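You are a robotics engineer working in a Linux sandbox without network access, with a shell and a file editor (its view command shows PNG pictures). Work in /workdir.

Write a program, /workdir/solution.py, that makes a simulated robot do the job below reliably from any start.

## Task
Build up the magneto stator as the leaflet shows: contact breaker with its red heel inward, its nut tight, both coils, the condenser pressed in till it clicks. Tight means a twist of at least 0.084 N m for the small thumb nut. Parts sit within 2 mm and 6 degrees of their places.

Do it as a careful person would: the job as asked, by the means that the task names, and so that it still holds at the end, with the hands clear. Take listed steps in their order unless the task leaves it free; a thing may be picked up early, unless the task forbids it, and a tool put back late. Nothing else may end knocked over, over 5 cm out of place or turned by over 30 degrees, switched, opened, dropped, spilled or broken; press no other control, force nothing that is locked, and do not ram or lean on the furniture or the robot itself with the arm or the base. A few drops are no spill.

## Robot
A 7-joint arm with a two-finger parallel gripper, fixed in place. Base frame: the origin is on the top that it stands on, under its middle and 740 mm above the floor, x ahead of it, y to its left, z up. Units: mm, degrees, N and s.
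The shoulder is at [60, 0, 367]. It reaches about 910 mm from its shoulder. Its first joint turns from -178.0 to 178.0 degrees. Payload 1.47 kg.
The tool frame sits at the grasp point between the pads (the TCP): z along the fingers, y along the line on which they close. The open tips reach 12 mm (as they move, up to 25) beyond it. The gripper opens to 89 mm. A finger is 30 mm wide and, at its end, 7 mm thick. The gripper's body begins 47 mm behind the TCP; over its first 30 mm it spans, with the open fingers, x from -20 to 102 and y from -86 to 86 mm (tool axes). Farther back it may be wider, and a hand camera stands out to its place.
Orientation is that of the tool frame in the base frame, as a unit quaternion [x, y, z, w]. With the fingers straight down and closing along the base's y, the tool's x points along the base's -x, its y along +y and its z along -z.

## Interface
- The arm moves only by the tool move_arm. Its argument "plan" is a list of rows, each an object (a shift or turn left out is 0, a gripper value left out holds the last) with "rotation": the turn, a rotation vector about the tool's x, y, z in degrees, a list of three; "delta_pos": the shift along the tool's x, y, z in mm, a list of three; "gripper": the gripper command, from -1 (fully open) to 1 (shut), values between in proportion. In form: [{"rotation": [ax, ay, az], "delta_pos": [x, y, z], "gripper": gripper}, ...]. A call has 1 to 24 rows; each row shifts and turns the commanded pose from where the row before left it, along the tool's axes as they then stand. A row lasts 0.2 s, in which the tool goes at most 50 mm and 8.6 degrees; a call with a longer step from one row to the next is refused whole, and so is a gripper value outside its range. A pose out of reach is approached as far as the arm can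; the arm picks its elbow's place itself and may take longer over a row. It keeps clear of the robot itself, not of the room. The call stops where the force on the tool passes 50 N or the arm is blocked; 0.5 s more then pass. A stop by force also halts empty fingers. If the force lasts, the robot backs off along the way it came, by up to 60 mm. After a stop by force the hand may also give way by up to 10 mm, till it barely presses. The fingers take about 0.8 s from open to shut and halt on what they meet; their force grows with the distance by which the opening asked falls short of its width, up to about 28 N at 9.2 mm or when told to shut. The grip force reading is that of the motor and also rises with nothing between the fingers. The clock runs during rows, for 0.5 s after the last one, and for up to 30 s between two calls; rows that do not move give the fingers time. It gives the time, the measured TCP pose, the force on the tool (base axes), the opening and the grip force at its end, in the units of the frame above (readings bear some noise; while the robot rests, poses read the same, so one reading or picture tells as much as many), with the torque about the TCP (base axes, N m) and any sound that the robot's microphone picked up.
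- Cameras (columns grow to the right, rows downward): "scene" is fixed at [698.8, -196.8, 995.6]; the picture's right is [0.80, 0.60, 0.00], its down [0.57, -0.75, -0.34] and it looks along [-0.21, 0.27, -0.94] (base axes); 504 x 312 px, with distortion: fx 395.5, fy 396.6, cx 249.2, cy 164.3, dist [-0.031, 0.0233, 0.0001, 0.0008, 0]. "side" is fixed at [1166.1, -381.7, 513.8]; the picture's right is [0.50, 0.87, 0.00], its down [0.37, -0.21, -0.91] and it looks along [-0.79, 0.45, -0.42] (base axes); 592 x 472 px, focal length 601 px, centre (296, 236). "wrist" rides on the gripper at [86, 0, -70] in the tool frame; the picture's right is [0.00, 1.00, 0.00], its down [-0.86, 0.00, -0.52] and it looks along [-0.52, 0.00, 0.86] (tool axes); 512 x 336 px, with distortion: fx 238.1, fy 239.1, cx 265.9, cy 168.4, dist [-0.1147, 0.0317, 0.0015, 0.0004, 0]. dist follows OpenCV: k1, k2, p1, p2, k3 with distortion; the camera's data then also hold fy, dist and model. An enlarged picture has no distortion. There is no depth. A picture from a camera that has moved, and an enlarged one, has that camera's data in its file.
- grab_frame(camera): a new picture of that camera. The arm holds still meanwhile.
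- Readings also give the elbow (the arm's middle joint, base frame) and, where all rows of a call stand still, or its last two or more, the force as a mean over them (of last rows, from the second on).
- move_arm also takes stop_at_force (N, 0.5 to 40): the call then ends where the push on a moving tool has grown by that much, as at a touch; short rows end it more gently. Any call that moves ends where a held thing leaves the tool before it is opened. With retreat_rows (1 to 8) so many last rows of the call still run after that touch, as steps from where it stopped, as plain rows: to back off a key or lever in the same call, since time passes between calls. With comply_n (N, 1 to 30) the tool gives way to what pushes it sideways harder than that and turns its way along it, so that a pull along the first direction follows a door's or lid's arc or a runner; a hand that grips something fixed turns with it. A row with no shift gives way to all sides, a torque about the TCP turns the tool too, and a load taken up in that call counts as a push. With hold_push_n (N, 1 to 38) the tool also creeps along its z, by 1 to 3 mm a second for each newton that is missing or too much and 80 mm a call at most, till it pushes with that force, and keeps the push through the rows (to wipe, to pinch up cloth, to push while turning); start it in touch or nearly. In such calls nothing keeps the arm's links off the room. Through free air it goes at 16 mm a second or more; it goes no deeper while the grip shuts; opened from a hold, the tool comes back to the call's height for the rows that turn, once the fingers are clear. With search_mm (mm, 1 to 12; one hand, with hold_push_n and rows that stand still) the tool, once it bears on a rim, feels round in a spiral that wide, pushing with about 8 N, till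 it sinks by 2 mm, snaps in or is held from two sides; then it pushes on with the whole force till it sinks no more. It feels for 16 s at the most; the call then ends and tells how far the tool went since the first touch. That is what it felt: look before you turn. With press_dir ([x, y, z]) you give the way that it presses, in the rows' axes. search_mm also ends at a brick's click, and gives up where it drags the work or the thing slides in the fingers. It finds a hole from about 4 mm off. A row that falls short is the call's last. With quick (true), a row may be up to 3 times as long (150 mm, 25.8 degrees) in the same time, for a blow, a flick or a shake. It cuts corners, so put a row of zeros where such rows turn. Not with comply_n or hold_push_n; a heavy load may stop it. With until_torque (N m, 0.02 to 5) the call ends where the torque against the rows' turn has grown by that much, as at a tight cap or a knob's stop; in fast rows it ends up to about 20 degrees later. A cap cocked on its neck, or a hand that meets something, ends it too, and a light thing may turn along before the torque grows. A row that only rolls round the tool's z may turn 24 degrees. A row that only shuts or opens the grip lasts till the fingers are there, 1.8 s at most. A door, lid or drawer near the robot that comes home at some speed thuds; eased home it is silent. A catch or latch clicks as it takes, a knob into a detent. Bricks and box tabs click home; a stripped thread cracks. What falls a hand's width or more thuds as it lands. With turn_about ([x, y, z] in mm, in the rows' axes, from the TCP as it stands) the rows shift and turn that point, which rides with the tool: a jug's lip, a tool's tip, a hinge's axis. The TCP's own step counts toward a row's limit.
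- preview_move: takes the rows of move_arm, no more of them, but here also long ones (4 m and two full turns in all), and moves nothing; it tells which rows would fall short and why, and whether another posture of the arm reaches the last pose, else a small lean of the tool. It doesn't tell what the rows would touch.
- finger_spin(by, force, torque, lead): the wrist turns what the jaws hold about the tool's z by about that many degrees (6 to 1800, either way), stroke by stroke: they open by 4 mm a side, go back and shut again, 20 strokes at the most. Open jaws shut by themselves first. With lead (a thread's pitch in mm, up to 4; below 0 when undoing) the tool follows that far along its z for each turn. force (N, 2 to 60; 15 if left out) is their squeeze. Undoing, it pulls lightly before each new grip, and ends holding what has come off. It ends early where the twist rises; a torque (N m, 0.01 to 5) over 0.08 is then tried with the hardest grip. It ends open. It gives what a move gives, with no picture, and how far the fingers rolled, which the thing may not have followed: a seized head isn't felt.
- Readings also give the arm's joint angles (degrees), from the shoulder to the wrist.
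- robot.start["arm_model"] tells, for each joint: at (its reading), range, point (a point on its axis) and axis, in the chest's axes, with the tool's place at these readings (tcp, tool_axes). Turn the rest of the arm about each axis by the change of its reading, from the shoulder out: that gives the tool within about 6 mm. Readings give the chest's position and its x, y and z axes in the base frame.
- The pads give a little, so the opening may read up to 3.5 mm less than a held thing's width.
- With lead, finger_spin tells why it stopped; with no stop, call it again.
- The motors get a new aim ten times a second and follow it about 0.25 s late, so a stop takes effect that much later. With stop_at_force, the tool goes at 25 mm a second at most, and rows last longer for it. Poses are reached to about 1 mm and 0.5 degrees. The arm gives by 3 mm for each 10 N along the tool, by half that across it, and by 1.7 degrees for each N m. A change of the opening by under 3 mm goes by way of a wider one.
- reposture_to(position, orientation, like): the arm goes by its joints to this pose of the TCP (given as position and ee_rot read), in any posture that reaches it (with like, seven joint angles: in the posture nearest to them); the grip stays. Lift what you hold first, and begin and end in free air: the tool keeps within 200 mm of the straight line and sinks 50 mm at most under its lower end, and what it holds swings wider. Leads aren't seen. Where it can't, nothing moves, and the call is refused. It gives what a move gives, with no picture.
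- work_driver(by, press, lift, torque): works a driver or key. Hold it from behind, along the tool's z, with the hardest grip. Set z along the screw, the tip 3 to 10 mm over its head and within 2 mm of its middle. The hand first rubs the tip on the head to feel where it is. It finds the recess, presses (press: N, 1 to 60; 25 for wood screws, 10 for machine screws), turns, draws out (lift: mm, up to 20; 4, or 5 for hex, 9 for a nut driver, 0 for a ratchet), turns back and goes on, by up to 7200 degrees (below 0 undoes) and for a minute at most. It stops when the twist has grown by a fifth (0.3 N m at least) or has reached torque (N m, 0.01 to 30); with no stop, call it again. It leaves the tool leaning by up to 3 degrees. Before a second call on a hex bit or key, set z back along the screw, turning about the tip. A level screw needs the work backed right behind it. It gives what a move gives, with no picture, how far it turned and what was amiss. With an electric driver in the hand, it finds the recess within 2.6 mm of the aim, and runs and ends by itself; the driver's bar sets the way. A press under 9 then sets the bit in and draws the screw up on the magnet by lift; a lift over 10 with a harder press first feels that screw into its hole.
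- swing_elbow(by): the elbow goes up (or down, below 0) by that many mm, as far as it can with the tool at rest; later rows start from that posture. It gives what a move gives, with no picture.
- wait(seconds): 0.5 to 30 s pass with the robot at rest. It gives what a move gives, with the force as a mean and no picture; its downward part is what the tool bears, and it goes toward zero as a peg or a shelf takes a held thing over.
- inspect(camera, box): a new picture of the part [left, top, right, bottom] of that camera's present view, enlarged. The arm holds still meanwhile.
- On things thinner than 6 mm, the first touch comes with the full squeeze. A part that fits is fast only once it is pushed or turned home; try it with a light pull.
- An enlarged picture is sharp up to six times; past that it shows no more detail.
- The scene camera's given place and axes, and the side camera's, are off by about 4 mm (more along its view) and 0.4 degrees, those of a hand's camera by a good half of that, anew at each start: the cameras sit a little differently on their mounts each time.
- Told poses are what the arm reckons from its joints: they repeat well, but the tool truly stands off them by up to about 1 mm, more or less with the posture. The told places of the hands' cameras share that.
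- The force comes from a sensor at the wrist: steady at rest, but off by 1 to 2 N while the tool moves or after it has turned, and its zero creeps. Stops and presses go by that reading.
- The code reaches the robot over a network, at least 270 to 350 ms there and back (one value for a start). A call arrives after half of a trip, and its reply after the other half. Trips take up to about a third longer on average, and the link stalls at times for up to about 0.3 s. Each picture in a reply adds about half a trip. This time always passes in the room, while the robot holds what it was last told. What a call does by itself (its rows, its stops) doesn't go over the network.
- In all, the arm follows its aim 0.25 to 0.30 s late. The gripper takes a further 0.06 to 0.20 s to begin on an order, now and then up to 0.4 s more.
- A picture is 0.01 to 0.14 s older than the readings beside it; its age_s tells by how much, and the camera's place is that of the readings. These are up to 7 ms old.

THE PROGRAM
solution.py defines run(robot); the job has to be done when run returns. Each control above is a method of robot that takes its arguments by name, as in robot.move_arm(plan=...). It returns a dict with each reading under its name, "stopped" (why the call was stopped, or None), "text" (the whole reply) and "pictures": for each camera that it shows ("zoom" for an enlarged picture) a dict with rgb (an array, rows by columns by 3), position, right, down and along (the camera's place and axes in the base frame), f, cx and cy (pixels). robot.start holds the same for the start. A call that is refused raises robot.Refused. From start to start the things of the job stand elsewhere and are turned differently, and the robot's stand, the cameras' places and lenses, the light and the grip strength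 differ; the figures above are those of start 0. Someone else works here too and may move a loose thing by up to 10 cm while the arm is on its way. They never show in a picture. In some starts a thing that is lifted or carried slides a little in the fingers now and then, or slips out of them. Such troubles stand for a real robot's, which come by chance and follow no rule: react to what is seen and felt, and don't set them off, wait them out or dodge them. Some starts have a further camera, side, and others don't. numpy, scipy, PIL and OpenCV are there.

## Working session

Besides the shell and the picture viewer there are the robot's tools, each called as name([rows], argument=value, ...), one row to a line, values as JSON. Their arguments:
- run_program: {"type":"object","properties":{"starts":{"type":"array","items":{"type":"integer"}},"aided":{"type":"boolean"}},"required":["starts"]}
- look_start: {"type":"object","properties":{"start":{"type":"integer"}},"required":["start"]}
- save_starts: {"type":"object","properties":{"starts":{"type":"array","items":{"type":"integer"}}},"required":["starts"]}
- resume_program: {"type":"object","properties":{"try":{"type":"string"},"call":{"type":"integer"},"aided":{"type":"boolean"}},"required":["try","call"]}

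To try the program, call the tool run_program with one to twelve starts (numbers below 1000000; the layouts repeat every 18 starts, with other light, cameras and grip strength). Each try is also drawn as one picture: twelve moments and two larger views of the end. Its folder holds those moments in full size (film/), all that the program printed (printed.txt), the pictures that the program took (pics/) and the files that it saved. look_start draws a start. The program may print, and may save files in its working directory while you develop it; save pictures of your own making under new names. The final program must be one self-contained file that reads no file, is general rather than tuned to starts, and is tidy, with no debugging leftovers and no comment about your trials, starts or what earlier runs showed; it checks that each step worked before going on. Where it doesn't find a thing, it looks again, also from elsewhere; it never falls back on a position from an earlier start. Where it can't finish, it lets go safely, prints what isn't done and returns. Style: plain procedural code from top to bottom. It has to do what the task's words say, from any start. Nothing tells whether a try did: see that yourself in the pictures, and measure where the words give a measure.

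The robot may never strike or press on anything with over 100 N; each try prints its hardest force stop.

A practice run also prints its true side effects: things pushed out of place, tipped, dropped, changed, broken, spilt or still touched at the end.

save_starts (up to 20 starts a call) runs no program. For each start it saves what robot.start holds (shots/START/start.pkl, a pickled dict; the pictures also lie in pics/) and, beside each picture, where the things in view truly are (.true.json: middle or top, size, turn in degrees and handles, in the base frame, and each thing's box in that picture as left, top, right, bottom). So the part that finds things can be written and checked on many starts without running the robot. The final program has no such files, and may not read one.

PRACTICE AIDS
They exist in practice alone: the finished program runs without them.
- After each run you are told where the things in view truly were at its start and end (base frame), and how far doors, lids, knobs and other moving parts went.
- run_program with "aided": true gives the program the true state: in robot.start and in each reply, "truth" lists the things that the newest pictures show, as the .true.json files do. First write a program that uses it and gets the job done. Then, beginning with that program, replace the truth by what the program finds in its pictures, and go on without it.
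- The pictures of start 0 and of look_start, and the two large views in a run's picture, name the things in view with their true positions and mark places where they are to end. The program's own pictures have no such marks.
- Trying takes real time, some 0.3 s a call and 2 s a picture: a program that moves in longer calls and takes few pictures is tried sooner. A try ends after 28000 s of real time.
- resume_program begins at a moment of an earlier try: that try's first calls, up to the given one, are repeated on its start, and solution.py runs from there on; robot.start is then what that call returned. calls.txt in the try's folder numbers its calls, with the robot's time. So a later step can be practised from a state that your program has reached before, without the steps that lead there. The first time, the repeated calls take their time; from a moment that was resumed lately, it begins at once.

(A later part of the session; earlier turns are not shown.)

```bash
cd /workdir && cat src/30_vision.py src/50_find.py
```

```text
# ---------------------------------------------------------------- seeing

def make_view(picture, blocks=()):
    """A picture with its camera. Blocks are boxes (pose, low, high) that hide what is behind them."""
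    camera = np.eye(4)
    camera[:3] = np.column_stack([picture[key] for key in ("right", "down", "along", "position")])
    camera[:3, :3] = Rotation.from_matrix(camera[:3, :3]).as_matrix()
    return SimpleNamespace(rgb=cv2.GaussianBlur(np.asarray(picture["rgb"], np.float32), (0, 0), 0.7),
                           pose=camera, blocks=list(blocks), dist=picture.get("dist"),
                           focal=np.array([picture["f"], picture.get("fy", picture["f"])]),
                           centre=np.array([picture["cx"], picture["cy"]]))


def project(view, points):
    local = (points - view.pose[:3, 3]) @ view.pose[:3, :3]
    ray = local[..., :2] / np.maximum(local[..., 2:], 1.0)
    if view.dist is not None:
        r2 = np.minimum((ray ** 2).sum(-1, keepdims=True), 3.0)
        ray = ray * (1 + view.dist[0] * r2 + view.dist[1] * r2 ** 2)
    return ray * view.focal + view.centre


def in_sight(view, points):
    """Which points are within the picture and not behind a block."""
    pixels = project(view, points)
    seen = ((pixels > 2) & (pixels < np.array(view.rgb.shape[1::-1]) - 3)).all(-1)
    for frame, low, high in view.blocks:
        eye = carry(inv(frame), view.pose[:3, 3])
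        way = carry(inv(frame), points) - eye + 1e-9
        a, b = (low - eye) / way, (high - eye) / way
        enter, leave = np.minimum(a, b).max(-1), np.maximum(a, b).min(-1)
        seen &= ~((enter < leave) & (enter < 1) & (leave > 0))
    return seen


def pixel_size(view, point):
    return max((point - view.pose[:3, 3]) @ view.pose[:3, 2], 30) / view.focal[0]


def facing_camera(view, samples, frame):
    """Those of a model's edge samples or spots that face the camera."""
    to_eye = unit(carry(inv(frame), view.pose[:3, 3]) - samples[:, :3])
    return samples[~samples[:, -3:].any(1) | ((samples[:, -3:] * to_eye).sum(1) > 0.1)]


def placed_edges(view, edges, frame):
    """Points and tangents of a model's edges in the base frame."""
    points, tangents = carry(frame, edges[:, :3]), edges[:, 3:6] @ frame[:3, :3].T
    return points + edges[:, 6:7] * unit(np.cross(tangents, view.pose[:3, 3] - points)), tangents


def colours_at(rgb, pixels):
    return cv2.remap(rgb, pixels.astype(np.float32), None, cv2.INTER_LINEAR, borderMode=cv2.BORDER_REPLICATE)


def feature_maps(rgb, seen, width):
    """Per pixel: the strength of an edge in each of 12 directions, then the likeness to each colour."""
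    log = np.log(rgb + 15)
    gx, gy = (cv2.Sobel(log, cv2.CV_32F, *order, scale=0.125) for order in ((1, 0), (0, 1)))
    along, across, power = (cv2.GaussianBlur(part.mean(2), (0, 0), 0.6)
                            for part in (gx * gx - gy * gy, 2 * gx * gy, gx * gx + gy * gy))
    gain = 1 / (power + 0.03 ** 2)
    maps = [gain * (along * np.cos(a) + across * np.sin(a)) for a in np.arange(12) * np.pi / 6]
    log = np.log(rgb + 6)
    ruddy, sallow, light = log[..., 0] - log[..., 1], log[..., 1] - log[..., 2], log.mean(2)
    weight = seen.astype(np.float32) + 1e-4
    contrast = light - cv2.blur(light * weight, (width, width)) / cv2.blur(weight, (width, width))
    grey = ramp(np.maximum(abs(ruddy) * 1.3, abs(sallow)), 0.4, 0.22)
    white = grey * ramp(contrast, -0.05, 0.15)
    maps += [ramp(ruddy + sallow, -0.02, -0.2), ramp(sallow, 0.35, 0.65) * ramp(ruddy, 0.55, 0.35),
             ramp(ruddy, 0.25, 0.42), grey, ramp(contrast, -0.1, -0.5), white, 1 - white]
    return np.stack(maps).astype(np.float32) * cv2.erode(seen.astype(np.float32), np.ones((3, 3)))


def scan(view, thing, frames, reach, grain=None, count=1):
    """Slides a model, in each of the given poses, up to `reach` along its main face.

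    Gives the best places as (score, pose); the score is 1 for a perfect match.
    """
    plane = frames[0] @ flat_pose(0, 0, thing.top)
    pixel = pixel_size(view, plane[:3, 3])
    step = max(grain or thing.grain, 0.8 * pixel)
    eye = carry(inv(plane), view.pose[:3, 3])

    def on_plane(points):
        points = carry(inv(plane), points)
        return (eye[:2] + (points[:, :2] - eye[:2]) * eye[2] / (eye[2] - points[:, 2:])) / step

    templates = []
    for frame in frames:
        edges, paint = facing_camera(view, thing.all_edges, frame), facing_camera(view, thing.paint, frame)
        points, tangents = placed_edges(view, edges, frame)
        places = on_plane(points)
        way = on_plane(points + 0.1 * tangents) - places
        direction = np.round(np.arctan2(way[:, 0], -way[:, 1]) * 12 / np.pi) % 12
        weights = edges[:, 7] / edges[:, 7].sum() * (1 - paint[:, 4].clip(0).sum())
        places = np.round(np.vstack([places, on_plane(carry(frame, paint[:, :3]))])).astype(int)
        templates.append((places, np.r_[direction, 12 + paint[:, 3]].astype(int), np.r_[weights, paint[:, 4]]))

    slide, rim = int(np.ceil(reach / step)), max(abs(places).max() for places, _, _ in templates)
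    ticks = np.arange(-slide - rim, slide + rim + 1) * step
    grid = carry(plane, np.dstack([*np.meshgrid(ticks, ticks), np.zeros((len(ticks),) * 2)]))
    rgb = cv2.GaussianBlur(view.rgb, (0, 0), 0.4 * step / pixel) if step > 1.5 * pixel else view.rgb
    flat = colours_at(rgb, project(view, grid))
    maps = feature_maps(flat, in_sight(view, grid), 3 * rim)

    size = 2 * slide + 1
    best, which = np.full((size, size), -1, np.float32), np.zeros((size, size), int)
    for index, (places, channels, weights) in enumerate(templates):
        score = np.zeros((size, size), np.float32)
        for (x, y), channel, weight in zip((places + rim).tolist(), channels.tolist(), weights.tolist()):
            score += weight * maps[channel, y:y + size, x:x + size]
        which[score > best] = index
        best = np.maximum(best, score)
    found = []
    for _ in range(count):
        y, x = np.unravel_index(best.argmax(), best.shape)
        shift = plane[:3, :2] @ ((x - slide) * step, (y - slide) * step)
        found.append((float(best[y, x]), pose(shift) @ frames[which[y, x]]))
        cv2.circle(best, (int(x), int(y)), int(rim), -1, -1)
    return found


def find_edges(view, edges, frame, width):
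    """Looks across each edge in sight, about `width` pixels either way, for its place in the picture."""
    edges = facing_camera(view, edges, frame)
    points, tangents = placed_edges(view, edges, frame)
    use = in_sight(view, points)
    if use.sum() < 12:
        return None
    points, tangents, weight, inside = points[use], tangents[use], edges[use, 7], edges[use, 8:11]
    pixels = project(view, points)
    way = unit(project(view, points + 0.1 * tangents) - pixels)
    normals = np.c_[way[:, 1], -way[:, 0]]
    offsets = np.arange(-round(4 * width) - 3, round(4 * width) + 4) / 2
    places = pixels[:, None] + normals[:, None] * offsets[:, None]
    profile = sum(colours_at(view.rgb, places + side * way[:, None]) for side in (-1, 0, 1)) / 3
    change = profile[:, 4:] - profile[:, :-4]
    signed = np.maximum((change * inside[:, None]).sum(2), 0)
    strength = np.where(inside.any(1)[:, None], signed, norm(change, axis=2)) / (profile.mean((1, 2))[:, None] + 30)
    left, middle, right, offsets = strength[:, :-2], strength[:, 1:-1], strength[:, 2:], offsets[3:-3]
    trust = middle ** 2 / (middle ** 2 + 0.08 ** 2) * ((middle >= left) & (middle > right))
    pick = (np.arange(len(points)), (trust * middle ** 0.3 * np.exp(-0.5 * (offsets / width) ** 2)).argmax(1))
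    bend = np.minimum(left[pick] - 2 * middle[pick] + right[pick], -1e-6)
    miss = offsets[pick[1]] + np.clip(0.25 * (left[pick] - right[pick]) / bend, -0.25, 0.25)
    return SimpleNamespace(weight=weight, points=points, pixels=pixels, normals=normals, miss=miss, trust=trust[pick])


def fit(view, thing, frame, prior, spread, reach):
    """Fits a model's edges to the picture, starting within `reach` of them.

    `spread` tells how far (x, y, z, then turns, in the thing's axes) it may well be from `prior`.
    Gives the share of the edges in sight that were found, and the pose.
    """
    pivot = flat_pose(0, 0, thing.top)
    pixel = pixel_size(view, carry(frame, pivot[:3, 3]))
    finest = max(1.5, 0.2 / pixel)
    stiffness = 1 / np.array(spread, float) ** 2
    for width in [*np.geomspace(max(reach / pixel, finest), finest, 5), finest, finest]:
        found = find_edges(view, thing.edges, frame, width)
        if found is None:
            return 0.0, frame
        arms, axes = found.points - carry(frame, pivot[:3, 3]), frame[:3, :3].T
        motions = [*axes, *[np.cross(np.radians(axis), arms) for axis in axes]]
        slope = np.column_stack([((project(view, found.points + 0.01 * motion) - found.pixels) * found.normals).sum(1)
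                                 for motion in motions]) / 0.01
        gap = inv(frame @ pivot) @ prior @ pivot
        pull, move, weight = stiffness * np.r_[gap[:3, 3], turn_of(gap)], np.zeros(6), found.weight
        for _ in range(4):
            heed = weight * found.trust / (1 + ((found.miss - slope @ move) / (0.4 * width)) ** 2) * (1.2 / width) ** 2
            move = np.linalg.solve(slope.T * heed @ slope + np.diag(stiffness), slope.T * heed @ found.miss + pull)
        frame = frame @ pivot @ pose(move[:3], move[3:]) @ inv(pivot)
    near = abs(found.miss - slope @ move) < 0.75 * finest
    return float((weight * found.trust * near).sum() / weight.sum()), frame


def turned(frame, thing, yaws=None):
    """A pose in the given turns about its z, or in all that look different."""
    yaws = range(0, thing.period, 5) if yaws is None else yaws
    return [frame @ flat_pose(0, 0, 0, yaw) for yaw in (yaws if thing.period else [0])]


def share_in_sight(view, thing, frame):
    return in_sight(view, carry(frame, thing.all_edges[:, :3])).mean()


def match(view, thing, frames, reach, spread):
    """Searches for a thing and fits it. Gives the quality of the match, from 0 to 1, and the pose."""
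    starts = scan(view, thing, frames[:1], 0) if reach < 8 else []
    for score, rough in scan(view, thing, frames, reach, count=1 + 2 * (reach > 40)):
        closer = scan(view, thing, turned(rough, thing, (0, -1, 1, -2, 2, -3, 3)), 2 * thing.grain, thing.grain / 2.5)
        starts.append((score, closer[0][1]))
    best = (0.0, frames[0])
    for score, start in starts:
        share, frame = fit(view, thing, start, start, spread, thing.grain / 2)
        quality = min(share, score / max(share_in_sight(view, thing, frame), 0.3))
        if quality > best[0]:
            best = (quality, frame)
    return best


# ---------------------------------------------------------------- finding things

GOOD = 0.48
LYING = (20, 20, 0.8, 0.5, 0.5, 20)
TILE = 240


def look(camera, thing=None, frame=None, margin=0.0):
    """A new picture, enlarged on a thing if one is given."""
    lens = now.lenses[camera]
    if camera == "wrist":
        lens.pose = tool() @ now.camera @ now.mounting
    low, high = np.zeros(2), np.array(lens.rgb.shape[1::-1])
    if thing:
        grown = (margin, margin, 0)
        pixels = project(lens, carry(frame, box_corners(thing.low - grown, thing.high + grown))).clip(low, high)
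        half = np.clip(max(np.ptp(pixels, axis=0) / high), 1 / 6, 1) * high / 2
        middle = np.clip((pixels.min(0) + pixels.max(0)) / 2, half, high - half)
        low, high = middle - half, middle + half
    picture = ask("inspect", camera=camera, box=[int(round(v)) for v in (*low, *high)])["pictures"]["zoom"]
    gap = max(now.reply["opening"], now.held[0].width + 1.5 if now.held else 0)
    blocks = [SLAB] + [(tool(), *box) for box in (*finger_boxes(gap), np.array([(-27, -70, -250), (27, 70, -40)]))]
    if now.held and now.held[0] is not thing:
        blocks.append((tool() @ now.held[1], now.held[0].low, now.held[0].high))
    if known(LEAFLET):
        blocks.append((lies(LEAFLET) @ LEAFLET_FACE, np.array([-210, 15, -1]), np.array([210, 305, 0])))
    if thing is PLATE:
        blocks += [(frame @ part.seat, part.low + (0, 0, 1), part.high) for part in PARTS if part.name in now.placed]
    view = make_view(picture, blocks)
    if camera == "wrist":
        view.pose = pose(-now.offset) @ view.pose @ now.mounting
    return view


def look_past_parts(camera, thing, frame, margin):
    """An enlarged picture in which the parts whose places are known are masked."""
    view = look(camera, thing, frame, margin)
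    view.blocks += [(place, other.low, other.high) for other, place in known_parts()]
    return view


def spot(view, thing, frames, reach, good=GOOD):
    """Looks in a picture for a thing within `reach` of one of the poses, and remembers it if it is there."""
    quality, frame = match(view, thing, frames, reach, LYING)
    note("spot", thing.name, reach, quality, vec(frame))
    if quality > good:
        remember(thing, frame)
    return quality > good


def is_vacant(frame):
    """Whether no part is known to be at that place."""
    return all(norm(frame[:2, 3] - place[:2, 3]) > 10 for _, place in known_parts())


def look_around(camera):
    """Looks with one camera for the plate, the leaflet and, on the boards, the parts, where not yet found."""
    wide = look(camera)
    eye, along = wide.pose[:3, 3], wide.pose[:3, 2]
    middle = flat_pose(*(eye - along * eye[2] / along[2])[:2], 0)
    if not known(PLATE):
        for _, rough in scan(wide, PLATE, turned(middle, PLATE, range(0, 180, 10)), 600, 4, 2):
            if spot(look(camera, PLATE, rough, 30), PLATE, turned(rough, PLATE), 25):
                break
    if known(PLATE) and not known(LEAFLET):
        for _, rough in scan(wide, LEAFLET, turned(lies(PLATE), LEAFLET), 450, count=2):
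            score, frame = scan(wide, LEAFLET, turned(rough, LEAFLET, range(-6, 7, 2)), 50, 4)[0]
            note("leaflet", score, vec(frame))
            if score > 0.85:
                remember(LEAFLET, frame)
                break
    missing = [part for part in PARTS if not (known(part) or part.name in now.placed or now.held)]
    boards = [board for score, board in scan(wide, BOARD, turned(middle, BOARD), 600, 5, 2) if score > 0.6]
    views = [look(camera, BOARD, board, 25) for board in boards]
    for view, board in zip(views, boards):
        share, board = fit(view, BOARD, board, board, (20, 20, 0.01, 0.01, 0.01, 10), 8)
        note("BOARD", share, vec(board))
        if share > 0.5 and len(now.boards) < 2 and all(norm(board[:2, 3] - other[:2, 3]) > 100 for other in now.boards):
            now.boards.append(board)
    for part in missing:
        height = RAILS if part is BREAKER else BOARD_TOP
        matches = [match(view, part, turned(raised(board, height), part), 125, LYING)
                   for view, board in zip(views, boards)]
        quality, frame = max(matches, key=by_first, default=(0, None))
        note("board", part.name, quality, frame is not None and vec(frame))
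        if quality > (0.66 if part is BREAKER else 0.56 if part is CONDENSER else GOOD) and is_vacant(frame):
            remember(part, frame)


def vantage(x, y, height, yaw):
    """A pose for looking down near a place: drawn in to where the arm reaches with ease, and higher if need be."""
    away = np.array([x, y]) - now.shoulder[:2]
    x, y = now.shoulder[:2] + unit(away) * np.clip(norm(away), 280, 620)
    frame = flat_pose(x, y, height, np.degrees(np.arctan2(away[1], away[0])) + yaw) @ DOWN
    while frame[2, 3] < 340 and crowding(carry(frame, hand_points(FULLY_OPEN)), obstacles()) > 0.1:
        frame = raised(frame, 20)
    return frame


def survey(wanted):
    """Looks from one place after another till the wanted things are found."""
    scene = now.lenses["scene"].pose
    middle = scene[:2, 3] - scene[:2, 2] * scene[2, 3] / scene[2, 2]
    look_around("scene")
    for yaw, aside in ((90, 0), (-90, 0), (0, -40), (0, 40), (160, -25), (160, 25)):
        if all(map(known, wanted)):
            return
        centre = lies(PLATE)[:2, 3] if known(PLATE) else middle
        x, y, _ = carry(pose(now.shoulder, (0, 0, aside)), np.r_[centre - now.shoulder[:2], 0])
        if now.aim[2, 3] < 339:
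            glide(raised(now.aim, min(60, 340 - now.aim[2, 3])))
        travel(vantage(x, y, 340, yaw))
        look_around("wrist")
        if not all(map(known, wanted)):
            look_around("scene")


def find_plate():
    """Finds the plate again after it has been moved: from here, from higher up, then all over the table."""
    last, yaws = lies(PLATE), range(-45, 46, 5)
    for yaw in (None, 0, 120, -120):
        if yaw is not None:
            travel(vantage(*last[:2, 3], 220, yaw))
        view = look("wrist") if yaw is None else look("wrist", PLATE, last, 130)
        rough = scan(view, PLATE, turned(flat_pose(*last[:2, 3], TABLE, yaw_of(last)), PLATE, yaws), 160)[0][1]
        if spot(look("wrist", PLATE, rough, 12), PLATE, turned(rough, PLATE, yaws), 10):
            return
    del now.lies[PLATE.name]
    try:
        survey([PLATE])
    finally:
        now.lies.setdefault(PLATE.name, (PLATE, last))


def measure_plate():
    """Measures the plate closely. Where it has been moved, searches for it and tells so with False."""
    last = lies(PLATE)
    if spot(look("wrist", PLATE, last, 3), PLATE, turned(last, PLATE, (0, -3, 3)), 6, 0.36):
        return True
    find_plate()
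    return False


def levelled(height):
    """The height of the surface that a thing lies on, if one is close to the measured height."""
    level = min(LEVELS, key=lambda surface: abs(surface - height))
    return level if abs(level - height) < 2.5 else height


def on_level(view, thing, frame, level):
    """The pose on another level at which a thing shows at the same place in the picture."""
    face, eye = carry(frame, (0, 0, thing.top)), view.pose[:3, 3]
    return pose((face - eye) * (level - frame[2, 3]) / (face[2] - eye[2])) @ frame


def crossing(views, points):
    """The point that is nearest to the lines of sight through one point in each view."""
    ways = [unit(point - view.pose[:3, 3]) for view, point in zip(views, points)]
    across = [1.005 * np.eye(3) - np.outer(way, way) for way in ways]
    return np.linalg.solve(sum(across), sum(matrix @ point for matrix, point in zip(across, points)))


def agreement(views, thing, frame):
    """How well one pose suits all views, as far as they show it, and the pose that they give together."""
    found = [fit(view, thing, frame, frame, (1.5, 1.5, 0.5, 1, 1, 4), 2) for view in views]
    shown = np.array([share_in_sight(view, thing, frame) for view in views])
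    shares, gaps = shown * [share for share, _ in found], [inv(frame) @ fitted for _, fitted in found]
    mean = np.average([np.r_[gap[:3, 3], turn_of(gap)] for gap in gaps], 0, shares ** 2 + 1e-6)
    frame = frame @ pose(mean[:3], mean[3:])
    scores = [scan(view, thing, [frame], 1)[0][0] for view in views]
    return (sum(shares) + sum(scores)) / 2 / max(sum(shown), 1.7), frame


def identify(views, part, near):
    """In which of its ways, and where, a part lies by several views. Gives the quality, the model and the pose."""
    found = []
    for rest in part.rests:
        pivot = flat_pose(0, 0, rest.top)
        seen = [(*max((match(view, rest, turned(flat_pose(*near[:2, 3], level), rest), 28, LYING)
                       for level in (TABLE, BOARD_TOP + 5)), key=by_first), view) for view in views]
        _, frames, clearest = zip(*sorted(seen, key=by_first, reverse=True)[:2])
        x, y, z = crossing(clearest, [(frame @ pivot)[:3, 3] for frame in frames]) - pivot[:3, 3]
        for frame, flip in product(frames, (0, 180) if rest.period else [0]):
            start = flat_pose(x, y, np.clip(levelled(z), 0, 60), yaw_of(frame) + flip)
            found.append((*agreement(views, rest, start), rest))
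    quality, frame, rest = max(found, key=by_first)
    note("identify", part.name, [([x is r for x in part.rests].index(True), round(float(q), 2)) for q, _, r in found])
    frame, pivot = flat_pose(*frame[:3, 3], yaw_of(frame)), flat_pose(0, 0, rest.top)
    for roll, pitch in product((0, -12, 12), (0, -8, 8, -16, 16, -24, 24)) if rest.period else ():
        found.append((*agreement(views, rest, frame @ pivot @ pose(turn=(roll, pitch, 0)) @ inv(pivot)), rest))
    tilted, leaning, _ = max(found, key=by_first)
    return (tilted, rest, leaning) if tilted > quality + 0.08 else (quality, rest, frame)


def examine(part, near):
    """Looks at a place closely from three sides, and remembers the part if it is there."""
    views = []
    for yaw in (-120, 0, 120) if norm(near[:2, 3] - now.shoulder[:2]) > 230 else (-60, 0, 60):
        travel(vantage(*near[:2, 3], 125, yaw))
        views.append(look_past_parts("wrist", part, near, 35))
    quality, rest, frame = identify(views, part, near)
    note("examine", part.name, [x is rest for x in part.rests].index(True), quality, vec(frame))
    if quality < 0.52 or not is_vacant(frame):
        return False
    now.lies[part.name] = (rest, frame)
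    view = look("wrist")
    now.boards = [fit(view, BOARD, board, board, (8, 8, 0.01, 0.01, 0.01, 2), 8)[1] for board in now.boards]
    spot(view, PLATE, turned(lies(PLATE), PLATE, range(-15, 16, 5)), 120)
    return True


def sighting(camera, part, tile, tried):
    """The likeliest pose of a part within a tile of the table, away from the places already tried, or None."""
    view = look_past_parts(camera, part, tile, TILE / 2)
    if not in_sight(view, carry(tile, [(x, y, 0) for x, y in circle(TILE / 2.5, 8)])).any():
        return None
    rough = [(*entry, rest) for rest in part.rests
             for entry in scan(view, rest, turned(tile, rest), TILE / 2 + 10, count=4)]
    best, looked = (0.45, None), []
    for score, frame, rest in sorted(rough, key=by_first, reverse=True):
        if score < 0.3 or best[0] > 0.65 or len(looked) == 6:
            break
        if all(norm(frame[:2, 3] - place[:2, 3]) > 15 for place in looked + tried):
            looked.append(frame)
            close = look_past_parts(camera, rest, frame, 20)
            for other, level in product(part.rests, (TABLE, BOARD_TOP + 5)):
                found = match(close, other, turned(on_level(view, rest, frame, level), other), 15, LYING)
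                best = max(best, found, key=by_first)
            note("sighting", camera, [x is rest for x in part.rests].index(True), score, best[0], vec(frame))
    return best[1]


def search_for(part):
    """Finds a part that has fallen or been moved: first near where it was lost, then farther round."""
    centre, tried = flat_pose(*now.lost_near.get(part.name, lies(PLATE))[:2, 3], BOARD_TOP / 2), []
    tiles = sorted(product((-TILE, 0, TILE), repeat=2), key=norm)
    for height, yaw, count in ((220, 0, 1), (220, 120, 1), (340, -120, 9), (340, 0, 9), (340, 120, 9)):
        for camera, tile in product(("wrist", "scene"), tiles[:count]):
            if not alike(now.aim, vantage(*centre[:2, 3], height, yaw), 1, 1):
                travel(vantage(*centre[:2, 3], height, yaw))
            near = sighting(camera, part, centre @ flat_pose(*tile, 0), tried)
            if near is not None:
                if examine(part, near):
                    return
                tried.append(near)
    survey([part])
    if not known(part):
        raise Trouble(f"the {part.name} is not to be seen")


def measure_part(part):
    """Measures closely a part that lies where it was last seen, and the height that it lies at."""
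    view = look("wrist", part, lies(part), 3)
    _, frame = match(view, part, turned(lies(part), part, (0, -4, 4)), 3, LYING)
    for _ in range(3):
        _, frame = fit(view, part, frame, frame, (20, 20, 20, 0.5, 0.5, 20), part.grain)
    return spot(view, part, [flat_pose(*frame[:2, 3], levelled(frame[2, 3]), yaw_of(frame))], 3)


def calibrate():
    """Finds how the hand's camera truly sits, from three views of the plate round the tool's axis."""
    tools, cameras, seen = [], [], []
    for yaw in (-120, 0, 120):
        travel(vantage(*lies(PLATE)[:2, 3], 105, yaw))
        view = look("wrist", PLATE, lies(PLATE), 8)
        quality, frame = match(view, PLATE, turned(lies(PLATE), PLATE), 25, (20, 20, 3, 0.7, 0.7, 20))
        if quality < GOOD:
            find_plate()
            raise Trouble("the plate has moved")
        remember(PLATE, flat_pose(*frame[:2, 3], TABLE, yaw_of(frame)))
        tools.append(tool())
        cameras.append(view.pose)
        seen.append(inv(view.pose) @ frame)
    marks = np.array([(x, y, 36) for x, y in circle(30, 4)])

    def misses(values):
        mounting, plate = pose(values[:3], values[3:6]), lies(PLATE) @ flat_pose(*values[6:8], 0, values[8])
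        gaps = [carry(camera @ mounting @ local, marks) - carry(plate, marks) for camera, local in zip(cameras, seen)]
        return np.r_[np.ravel(gaps) / 0.4, values[:3] / 2.5, values[3:6] / 0.25]

    best = least_squares(misses, np.zeros(9))
    if abs(best.fun).max() > 4:
        raise Trouble("the views of the plate disagree")
    slope = np.vstack([np.hstack([frame[:2, :2], np.eye(2)]) for frame in tools])
    gaps = np.ravel([carry(frame, now.camera[:3, 3])[:2] - camera[:2, 3] for frame, camera in zip(tools, cameras)])
    now.offset = np.r_[-np.linalg.lstsq(slope, gaps, rcond=None)[0][2:], 0]
    now.mounting, now.calibrated = pose(best.x[:3], best.x[3:6]), True
    now.camera = inv(tools[-1]) @ pose(-now.offset) @ cameras[-1]
    note("mounting", best.x[:6], abs(best.fun[:-6]).max() * 0.4, now.offset)
    remember(PLATE, pose(-now.offset) @ cameras[-1] @ now.mounting @ seen[-1])
```

```bash
cd /workdir && cat src/60_job.py
```

```text
# ---------------------------------------------------------------- picking up

CARRYING = 78


def ways_to_hold(thing):
    """Grips as (strain, proper, width, the tool's pose in the thing's axes). A proper grip serves for putting
    the part on or, if it has fallen, for righting it. With the others it can only be moved to a freer place."""
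    def reaching(frame, width, depth=0, aside=0):
        return frame @ DOWN @ pose((aside, 0, depth - tip_reach(width)))

    if thing.turn:
        leans = [(0, pose(turn=(0, thing.lean, 0)) @ flat_pose(0, 0, 0, 180 * (2 * thing.lean > thing.turn)))]
    else:
        leans = [(max(1.4 * pitch, -pitch) + 2.5 * abs(roll), flat_pose(0, 0, 0, yaw) @ pose(turn=(roll, pitch, 0)))
                 for yaw, pitch, roll in product(range(0, 360, 180 if thing.period else 15), range(-28, 29, 4),
                                                 range(-15, 16, 5) if thing.period else [0])]
    ways = []
    for strain, lean in leans:
        grip = reaching(pose(thing.grip) @ lean, thing.width)
        ways.append((strain, True, thing.width, raised(grip, max(0, 2.5 - lowest_finger(grip, thing.width + 12)))))
    waist = (*(thing.low + thing.high)[:2] / 2, 0.65 * thing.top)
    for yaw, pitch, aside, depth in product(range(0, 360, 90 if thing.period else 30), (0, 20, -20, -40, -55),
                                            (0, 7, -7, 12, -12, 15, -15)[:7 if thing.period else 5], (2, 4, 9)):
        length, width = (thing.high - thing.low)[[1, 0] if yaw % 180 else [0, 1]]
        if width < 40:
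            nearer = np.clip(length / 2 - 7, 0, 12) * (pitch < -50)
            grip = reaching(pose(waist, (0, 0, yaw)) @ pose((-nearer, 0, 0), (0, pitch, 0)), width, depth, aside)
            ways.append((85 + abs(pitch) / 2 + aside ** 2 / 8 - 2 * depth, False, width, grip))
    return ways


def awkwardness(joints):
    """Counts against a posture a wrist that is nearly straight, a stretched arm and an elbow that is swung aside."""
    if joints is None:
        return np.inf
    return np.clip(12 - 2 * joints[5], 0, 30) + max(0, 70 - joints[3]) / 2 + abs(joints[2]) / 5


def effort(way, hand, load, boxes):
    """How hard it is for the hand to go along some poses with a load: little room, or an awkward posture."""
    stations = [*way, (way[-2] + way[-1]) / 2]
    swept = np.vstack([carry(frame, hand) for frame in stations] + [carry(frame, load) for frame in way[1:]])
    cost = 75 * crowding(swept, boxes)
    joints = posture(way[0]) if cost < 400 else None
    if joints is None:
        return np.inf
    roll = abs(joints[6] - now.reply["joint angles"][6])
    return cost + awkwardness(joints) + awkwardness(posture(way[-1])) + roll / 90


def plan_grip(part):
    """The best grip on a part as it lies: a proper one if there is room for it, and upright if it can be."""
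    thing, where = now.lies[part.name]
    boxes, body = obstacles(part.name, finely=True), box_points(thing.low, thing.high, 8)
    ways = [(strain + extra, proper, width + spare, frame, grip)
            for strain, proper, width, grip in ways_to_hold(thing) for extra, spare in ((0, 12), (25, 6))
            for frame in turned(where, thing, range(0, 360, thing.period or 360))]
    best = SimpleNamespace(cost=np.inf, final=False)
    for strain, proper, opening, frame, grip in sorted(ways, key=by_first):
        if strain >= best.cost:
            break
        at, final = frame @ grip, proper and thing is part
        hand, load = hand_points(opening), carry(inv(grip), body)
        rise = max(CARRYING - frame[2, 3], 45)
        way_in = way_up(at, rise, hand, frame[2, 3] + thing.high[2])[::-1]
        way_out = way_up(at, rise, np.vstack([hand, load]))
        cost = strain + effort(way_out, hand, load, boxes)
        if cost < best.cost and len(way_out) > 2:
            cost = max(cost, strain + effort(way_in[::-1], hand, hand[:1], boxes))
        cost += 80 * sum(alike(at, failed, 7, 22) for failed in now.failed_grips)
        if cost < best.cost and final and part.period:
            cost += awkwardness(posture(seat_of(part) @ grip))
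        if cost < best.cost:
            frame = frame if thing.period else flat_pose(*frame[:3, 3], yaw_of(at))
            best = SimpleNamespace(cost=cost, at=at, above=way_in[0], way_in=way_in, way_out=way_out, opening=opening,
                                   thing=thing, where=frame, final=final, turn=thing.turn * proper)
    note("grip", part.name, best.cost, best.cost < 999 and (round(tilt_of(best.at @ DOWN)), best.final, best.turn, best.opening, posture(best.at).round()))
    return best


def find_grip(part):
    """Measures a part and its neighbours from over it, or searches for it. Gives the grip to take."""
    set_fingers(60)
    if known(part):
        grip = plan_grip(part)
        for _ in range(4):
            if not grip.final:
                break
            travel(grip.above)
            view = look("wrist", part, lies(part), 75)
            for other, place in known_parts():
                if other is not part and known(other) and norm(place[:2, 3] - lies(part)[:2, 3]) < 90:
                    spot(view, other, turned(place, other), 22)
            if not (spot(view, part, turned(lies(part), part), 25) and measure_part(part)):
                break
            before, grip = grip, plan_grip(part)
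            if grip.final and alike(before.at, grip.at, 8, 10):
                return grip
        lose(part, lies(part))
    search_for(part)
    return plan_grip(part)


def seen_in_hand(view, part, expected, just_gripped):
    """The pose of a held part. Gripping may shift it sideways; later it may sink and tilt between the pads."""
    pivot = flat_pose(0, 0, part.top - 4)
    slid = [expected @ pivot @ pose((0, 0, drop), (0, pitch, 0)) @ inv(pivot)
            for drop in (0, -1.2, -2.4, -3.6, -5, -6.5, 1.2, 2.4) for pitch in (0, -4, 4, -9, 9, -15, 15)]
    likely = ([expected], 2.5, (1.5, 1, 0.4, 1.5, 0.7, 1.5)) if just_gripped else (slid, 1, (0.3, 0.5, 2, 1, 2, 0.7))
    best = (0.0, expected)
    for frames, reach, spread in (likely, (slid, 8, (2, 1, 3, 1.5, 5, 1.5))):
        frame = scan(view, part, frames, reach, part.grain / 2)[0][1]
        for _ in range(2):
            share, frame = fit(view, part, frame, expected, spread, part.grain)
        if share > best[0] + 0.08:
            best = (share, frame)
        if share > 0.6:
            break
    return best


def check_hold(just_gripped=False, good=0.42):
    """Makes sure that the part is still held, and measures how it sits in the fingers."""
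    part, in_hand = now.held
    expected = tool() @ in_hand
    if abs(now.reply["opening"] - part.width) > 3:
        raise Trouble(f"the {part.name} is not in the fingers")
    share, frame = seen_in_hand(look("wrist", part, expected, 4), part, expected, just_gripped)
    note("held", part.name, share, vec(inv(expected) @ frame))
    if share < good:
        raise Trouble(f"the {part.name} sits badly in the fingers")
    now.held = (part, inv(tool()) @ frame)


def take(grip):
    """Goes down from over a thing, grips it and lifts it."""
    thing = grip.thing
    if not alike(now.aim, grip.above, 10, 12):
        travel(grip.above)
    lose(thing, grip.where)
    now.failed_grips.append(grip.at)
    set_fingers(grip.opening)
    if not (glide(grip.above) and follow(grip.way_in[1:], 5, stop_at_force=8)):
        raise Trouble(f"something is in the way of gripping the {thing.name}")
    if set_fingers(0) < 5:
        set_fingers(grip.opening)
        raise Trouble(f"the fingers have missed the {thing.name}")
    now.held = (thing, inv(tool()) @ grip.where)
    if grip.final:
        check_hold(just_gripped=True)
    now.failed_grips.pop()
    follow(grip.way_out[1:], 12)


def let_go():
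    """Opens the fingers a little and lifts them clear."""
    set_fingers(now.reply["opening"] + 6.5)
    now.held = None
    glide(lifted(now.aim, 45), 15)


def set_down(turn=0):
    """Sets the held thing down on a free place of a board, with its +x turned up by `turn`."""
    thing, in_hand = now.held
    tipped = pose(turn=(0, -turn, 0))
    corners = carry(tipped, box_corners(thing.low, thing.high))
    tipped = pose((*-corners[:, :2].mean(0), -corners[:, 2].min())) @ tipped
    hand, load = hand_points(now.reply["opening"] + 7), carry(in_hand, box_points(thing.low, thing.high, 8))
    boxes, room = obstacles(thing.name), box_points((-45, -45, 3), (45, 45, 10), 6)
    _, _, width, next_grip = min(ways_to_hold(thing), key=by_first)
    places = [board @ flat_pose(x, y, BOARD_TOP) for board in now.boards
              for x, y in product((-60, -30, 0, 30, 60), (-45, 0, 45))]
    strains = [norm(place[:2, 3] - tool()[:2, 3]) / 30 + 10 * crowding(carry(place, room), boxes) for place in places]
    best, rise = (300, None, None), CARRYING - BOARD_TOP
    for (strain, place), yaw in product(sorted(zip(strains, places), key=by_first), range(0, 360, 30)):
        if strain >= best[0]:
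            break
        where = place @ flat_pose(0, 0, 0, yaw) @ tipped
        at, again = where @ inv(in_hand), flat_pose(*where[:2, 3], 50, yaw) @ DOWN if turn else where @ next_grip
        cost = strain + norm(turn_of(inv(now.aim) @ at)) / 30 + effort([at, lifted(at, rise)], hand, load, boxes)
        if cost < best[0]:
            cost += effort([again, lifted(again, rise)], hand_points(width + 12), hand[:1], boxes)
            best = min(best, (cost, at, where), key=by_first)
    _, at, where = best
    if at is None:
        raise Trouble(f"there is no place to set the {thing.name} down")
    note("set_down", thing.name, turn, best[0], vec(where), posture(at))
    travel(lifted(at, rise))
    if glide(raised(at, 12), 8, stop_at_force=6):
        glide(raised(at, -8), 1, stop_at_force=3)
    lose(thing, where)
    let_go()


def drag_clear(part):
    """Draws a part that is too hemmed in for a grip away from its neighbours, with the finger tips pressed on it."""
    thing, where = now.lies[part.name]
    boxes, hand, best = obstacles(part.name, finely=True), hand_points(0), (300, None, None)
    body, room = (carry(where, box_points(thing.low + (-rim, -rim, 4), thing.high + (rim, rim, 0), 4))
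                  for rim in (-1, 12))
    top = carry(where, (*(thing.low + thing.high)[:2] / 2, thing.high[2]))
    for yaw in range(0, 360, 30):
        frame = flat_pose(*top, yaw)
        strain = 20 * crowding(body + 4 * frame[:3, 0], boxes) + 3 * crowding(room + 16 * frame[:3, 0], boxes)
        for ahead, aside, flip in product((0, 5, 10), (0, 4, -4), (0, 180)):
            at = frame @ flat_pose(ahead, aside, tip_reach(0), flip) @ DOWN
            pull = pose((26 - 1.7 * ahead) * frame[:3, 0])
            cost = strain + 2 * (ahead + abs(aside)) + 20 * sum(alike(at, failed, 3, 10) for failed in now.failed_grips)
            if cost < best[0]:
                best = min(best, (cost + effort([at, pull @ at], hand, hand[:1], boxes), at, pull), key=by_first)
    _, at, pull = best
    note("drag", part.name, best[0], at is not None and (vec(inv(where) @ at), pull[:2, 3]))
    if at is None:
        return
    set_fingers(0)
    travel(raised(at, CARRYING - where[2, 3]))
    lose(part, where)
    now.failed_grips.append(at)
    if glide(raised(at, 6), 8, stop_at_force=6):
        glide(raised(at, -4), 1, stop_at_force=3)
        glide(pull @ now.aim, 2, hold_push_n=4)
    now.aim = tool()
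    glide(raised(now.aim, CARRYING - where[2, 3]), 10)


def pick_up(part):
    """Takes a part into the grip for putting it on. First rights it, or moves it to a freer place, if need be."""
    for attempt in range(9):
        grip = find_grip(part)
        if grip.cost > 170 + 20 * attempt:
            drag_clear(part)
            continue
        if part.name in HOLDERS:
            holder = (flat_pose(*grip.where[:2, 3], TABLE), (0, 0, 0), (0, 0, RAILS), HOLDERS[part.name], 2)
            now.holders.setdefault(part.name, holder)
        take(grip)
        if grip.final:
            return check_hold()
        set_down(grip.turn)
    raise Trouble(f"the {part.name} cannot be got into a good grip")


def get_clear():
    """Frees the hand after a trouble: notes what it has lost, rises, and sets down what it still holds."""
    if now.held and now.reply["opening"] < 5:
        thing, now.held = now.held[0], None
        lose(thing, pose((now.lost_near[thing.name][:3, 3] + tool()[:3, 3]) / 2))
        set_fingers(30)
    if not now.held and now.reply["finger_force"] > 5 and now.reply["opening"] > 5:
        set_fingers(now.reply["opening"] + 6.5)
    for _ in range(2):
        if follow(way_up(now.aim, 115 - now.aim[2, 3], moving_points())[1:], 10):
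            break
        command("swing_elbow", by=150)
    if now.held:
        set_down()


# ---------------------------------------------------------------- putting on

NUT_TWIST = 0.09
NUT_PITCH = 0.7


def over_seat(height):
    """The pose of the tool that has the held part `height` over its seat."""
    part, in_hand = now.held
    return raised(seat_of(part), height) @ flat_pose(0, 0, 0, now.seat_yaw) @ inv(in_hand)


def off_seat():
    """How far the held part is from its seat, along the base's axes."""
    part, in_hand = now.held
    return (tool() @ in_hand)[:3, 3] - seat_of(part)[:3, 3]


def handiest_turn(part, high):
    """The turn on its seat of a round part that suits the arm best. Between the pins, there is most room along y."""
    def strain(yaw):
        frames = [seat_of(part) @ flat_pose(0, 0, height, yaw) @ inv(now.held[1]) for height in (0, high)]
        return (30 if yaw % 180 else yaw / 36) + sum(awkwardness(posture(frame)) for frame in frames)

    return min((0, 90, 180, 270), key=strain)


def bring(part):
    """Carries the held part to just over its seat, and measures it and the plate there."""
    high = CARRYING - part.seat[2, 3]
    for _ in range(5):
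        now.seat_yaw = 0 if part.period else handiest_turn(part, high)
        travel(over_seat(high))
        check_hold()
        if measure_plate() and norm(off_seat()[:2]) < 12 and norm(turn_of(inv(now.aim) @ over_seat(high))) < 25:
            free = glide(over_seat(high)) and glide(over_seat(part.entry + 5), 5, stop_at_force=6)
            check_hold()
            if free and spot(look("wrist", PLATE, lies(PLATE), 3), PLATE, [lies(PLATE)], 3, 0.36):
                return
            glide(raised(now.aim, high - off_seat()[2]), 8)
    raise Trouble(f"the {part.name} cannot be brought over its seat")


def slip_on(part, trim):
    """Lowers the held part onto its pins, or into its socket, giving way to what it meets.

    Ends where it bears with its push, or where the fingers would come too near the plate.
    """
    lowest = part.floor + lies(PLATE)[2, 3] - lowest_finger(over_seat(0), part.width)
    aside, trim = trim, np.r_[trim, 0.0]
    for height in part.entry + np.array([4, 3, 2, 1.3, 0.7]):
        glide(pose(trim) @ over_seat(height), 1, stop_at_force=part.push)
        trim[:2] -= 0.5 * (off_seat()[:2] - aside)
        note("AL", height, off_seat(), now.reply["wrist_force"])
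    rest = np.array(now.reply["wrist_force"])
    for height in np.r_[np.arange(part.entry - 0.3, part.entry - 6, -1), np.arange(part.entry - 7, -8, -2)]:
        free = glide(pose(trim) @ over_seat(height), 0.5 if height > part.entry - 6 else 1, stop_at_force=part.push)
        force = now.reply["wrist_force"] - rest
        trim[:2] += np.clip(force[:2] / 8, -0.4, 0.4) * (norm(force[:2]) > 0.7)
        note("ST", height, off_seat(), force, trim, free)
        if off_seat()[2] < lowest + 1 or force[2] > part.push or not free:
            break
    glide(raised(now.aim, max(0, tool()[2, 3] - now.aim[2, 3] - 0.3)))


def put_on(part):
    """Puts the held part on its seat, far enough down to stay there, and lets go of it."""
    for aside in ((0, 0), (0, 0), *circle(0.9, 4)):
        bring(part)
        slip_on(part, np.array(aside))
        before, snapped = now.held, part is CONDENSER and now.clicked
        if not snapped:
            check_hold(good=0.3)
        note("on", part.name, off_seat(), tilt_of(tool() @ now.held[1]), now.clicked)
        if snapped or off_seat()[2] < part.caught and norm(off_seat()[:2]) < 2.5:
            now.placed.add(part.name)
            return let_go()
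        now.held = before
        glide(raised(now.aim, CARRYING - (tool() @ now.held[1])[2, 3]), 5)
    raise Trouble(f"the {part.name} does not go on")


def height_on_seat(part):
    """How high a part stands over its seat, by its picture, or None if it is not to be seen there."""
    seat = seat_of(part)
    view = look("wrist", part, raised(seat, 3), 4)
    tries = [fit(view, part, start, start, (0.4, 0.4, 2, 1, 1, 1), part.grain)
             for start in (raised(seat, height) for height in np.arange(0, part.caught + 1, 2))]
    share, frame = max(tries, key=by_first)
    note("height", part.name, share, vec(inv(seat) @ frame), [round(t[0], 2) for t in tries])
    return frame[2, 3] - seat[2, 3] if share > 0.4 else None


def upright_over(part, height):
    """The upright pose of the tool, nearest in turn to the present one, with its tips `height` over a seat."""
    seat = seat_of(part)
    half_turns = round((yaw_of(now.aim) - yaw_of(seat)) / 180)
    return seat @ flat_pose(0, 0, height + tip_reach(0), 180 * half_turns) @ DOWN


def press_on(part):
    """Presses on a part with the finger tips. Gives how high over its seat it then stands."""
    touch = upright_over(part, part.high[2])
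    set_fingers(6 if part is BREAKER else 0)
    travel(raised(touch, 30))
    glide(raised(touch, part.caught + 1), 5, stop_at_force=8)
    glide(raised(touch, -0.3 * part.push), 1, stop_at_force=part.push + 4)
    height = tool()[2, 3] - touch[2, 3]
    note("pressed", part.name, height, now.reply["wrist_force"])
    glide(raised(now.aim, 45 - height), 15)
    set_fingers(60)
    return height


def grip_nut(height, yaw):
    """Brings the open fingers round the nut, which stands that high on its stud. Tells whether they are there."""
    return glide(flat_pose(*upright_over(NUT, max(height, 0) + 13.5)[:3, 3], yaw) @ DOWN, 2, stop_at_force=5)


def tighten():
    """Works the seated nut on in slow strokes with the hardest grip. Gives the highest twist that it bore."""
    borne, strokes_since = 0.0, 0
    for _ in range(30):
        twist = max(borne + 0.01, NUT_TWIST)
        grip_nut(0, yaw_of(now.aim) + max(0, now.reply["joint angles"][6] - 20))
        set_fingers(0)
        command("move_arm", plan=[{}] * 4, comply_n=1)
        if "torque" in (command("move_arm", plan=[{"rotation": [0, 0, 2]}] * 24, until_torque=twist)["stopped"] or ""):
            borne = twist
        now.aim = tool()
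        set_fingers(NUT.width + 8)
        strokes_since += borne > 0
        if borne > 0.145 or strokes_since == 16:
            break
    note("tight", borne, strokes_since, now.reply["joint angles"])
    return borne


def screw_down(height):
    """Turns the nut, which stands that high on its stud, till it is down and tight. Tells whether it is."""
    set_fingers(NUT.width + 8)
    travel(upright_over(NUT, 35))
    for _ in range(6):
        if height is None or not grip_nut(height, yaw_of(now.aim)):
            return False
        turn = np.clip(height / NUT_PITCH * 360 + 300, 450, 1800)
        stopped = command("finger_spin", by=float(turn), force=30, torque=0.12, lead=NUT_PITCH)["stopped"]
        command("wait", seconds=0.5)
        now.aim = tool()
        set_fingers(NUT.width + 8)
        before, height = height, height_on_seat(NUT)
        if height is not None and height < 1 and (stopped or before < 1):
            tight = tighten() >= NUT_TWIST
            glide(raised(now.aim, 45), 15)
            return tight
    return False


def mount(part):
    """Takes a part from wherever it is to its seat and makes it fast there."""
    if part.name not in now.placed:
        pick_up(part)
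        put_on(part)
    else:
        set_fingers(60)
        travel(upright_over(part, 75))
    if not measure_plate():
        raise Trouble("the plate has moved")
    height = height_on_seat(part)
    if height is None:
        lose(part, seat_of(part))
        raise Trouble(f"the {part.name} has come off its seat")
    if part is NUT:
        home = screw_down(height)
    elif part is CONDENSER:
        home = now.clicked and height < 1.5 or press_on(part) < 1.5 and now.clicked
    else:
        home = part is BREAKER and height < 1 or press_on(part) < 1.5
    if not home:
        raise Trouble(f"the {part.name} is not fast on its seat")
    now.done.add(part.name)


# ---------------------------------------------------------------- the job

def left_to_do():
    return [part for part in PARTS if part.name not in now.done or part is CONDENSER and not now.clicked]


def begin(robot):
    """Sets up what is known at the outset: the arm and its cameras, and nothing of the things."""
    start = robot.start
    now.robot, now.reply, now.arm, now.chest = robot, start, start["arm_model"], pose(start["chest position"])
    now.shoulder = carry(now.chest, now.arm["point"][0])
    now.held, now.seat_yaw, now.placed, now.done, now.clicked = None, 0, set(), set(), False
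    now.lies, now.lost_near, now.boards, now.holders, now.failed_grips = {}, {}, [], {}, []
    now.mounting, now.offset, now.calibrated, now.aim = np.eye(4), np.zeros(3), False, tool()
    now.lenses = {camera: make_view(start["pictures"][camera]) for camera in ("scene", "wrist")}
    now.camera = inv(tool()) @ now.lenses["wrist"].pose


def take_bearings():
    """Finds the things on the table, and calibrates the hand's camera on the plate."""
    glide(raised(now.aim, max(0, 340 - now.aim[2, 3])))
    survey([PLATE, LEAFLET, *PARTS])
    if not known(PLATE):
        raise Trouble("the stator plate is not to be seen")
    travel(vantage(*lies(PLATE)[:2, 3], 340, -120))
    calibrate()


def withdraw():
    """Leaves the hand empty and well over the work. What it cannot set down elsewhere, it lowers on the spot."""
    try:
        get_clear()
    except Trouble:
        if now.held:
            glide(raised(now.aim, -now.aim[2, 3]), 2, stop_at_force=3)
            let_go()
    glide(raised(now.aim, 80))


def run(robot):
    begin(robot)
    troubles = []
    while left_to_do() and len(troubles) < 24 and all(troubles.count(trouble) < 6 for trouble in troubles):
        try:
            if troubles:
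                get_clear()
            if not now.calibrated:
                take_bearings()
            while left_to_do():
                mount(left_to_do()[0])
        except Trouble as trouble:
            note("TROUBLE", trouble)
            troubles.append(str(trouble))
    try:
        withdraw()
    except Trouble as trouble:
        print(f"The hand may not be clear: {trouble}.")
    if left_to_do():
        print(f"Not done: {', '.join(part.name for part in left_to_do())}. Troubles: {'; '.join(troubles[-3:])}.")
```

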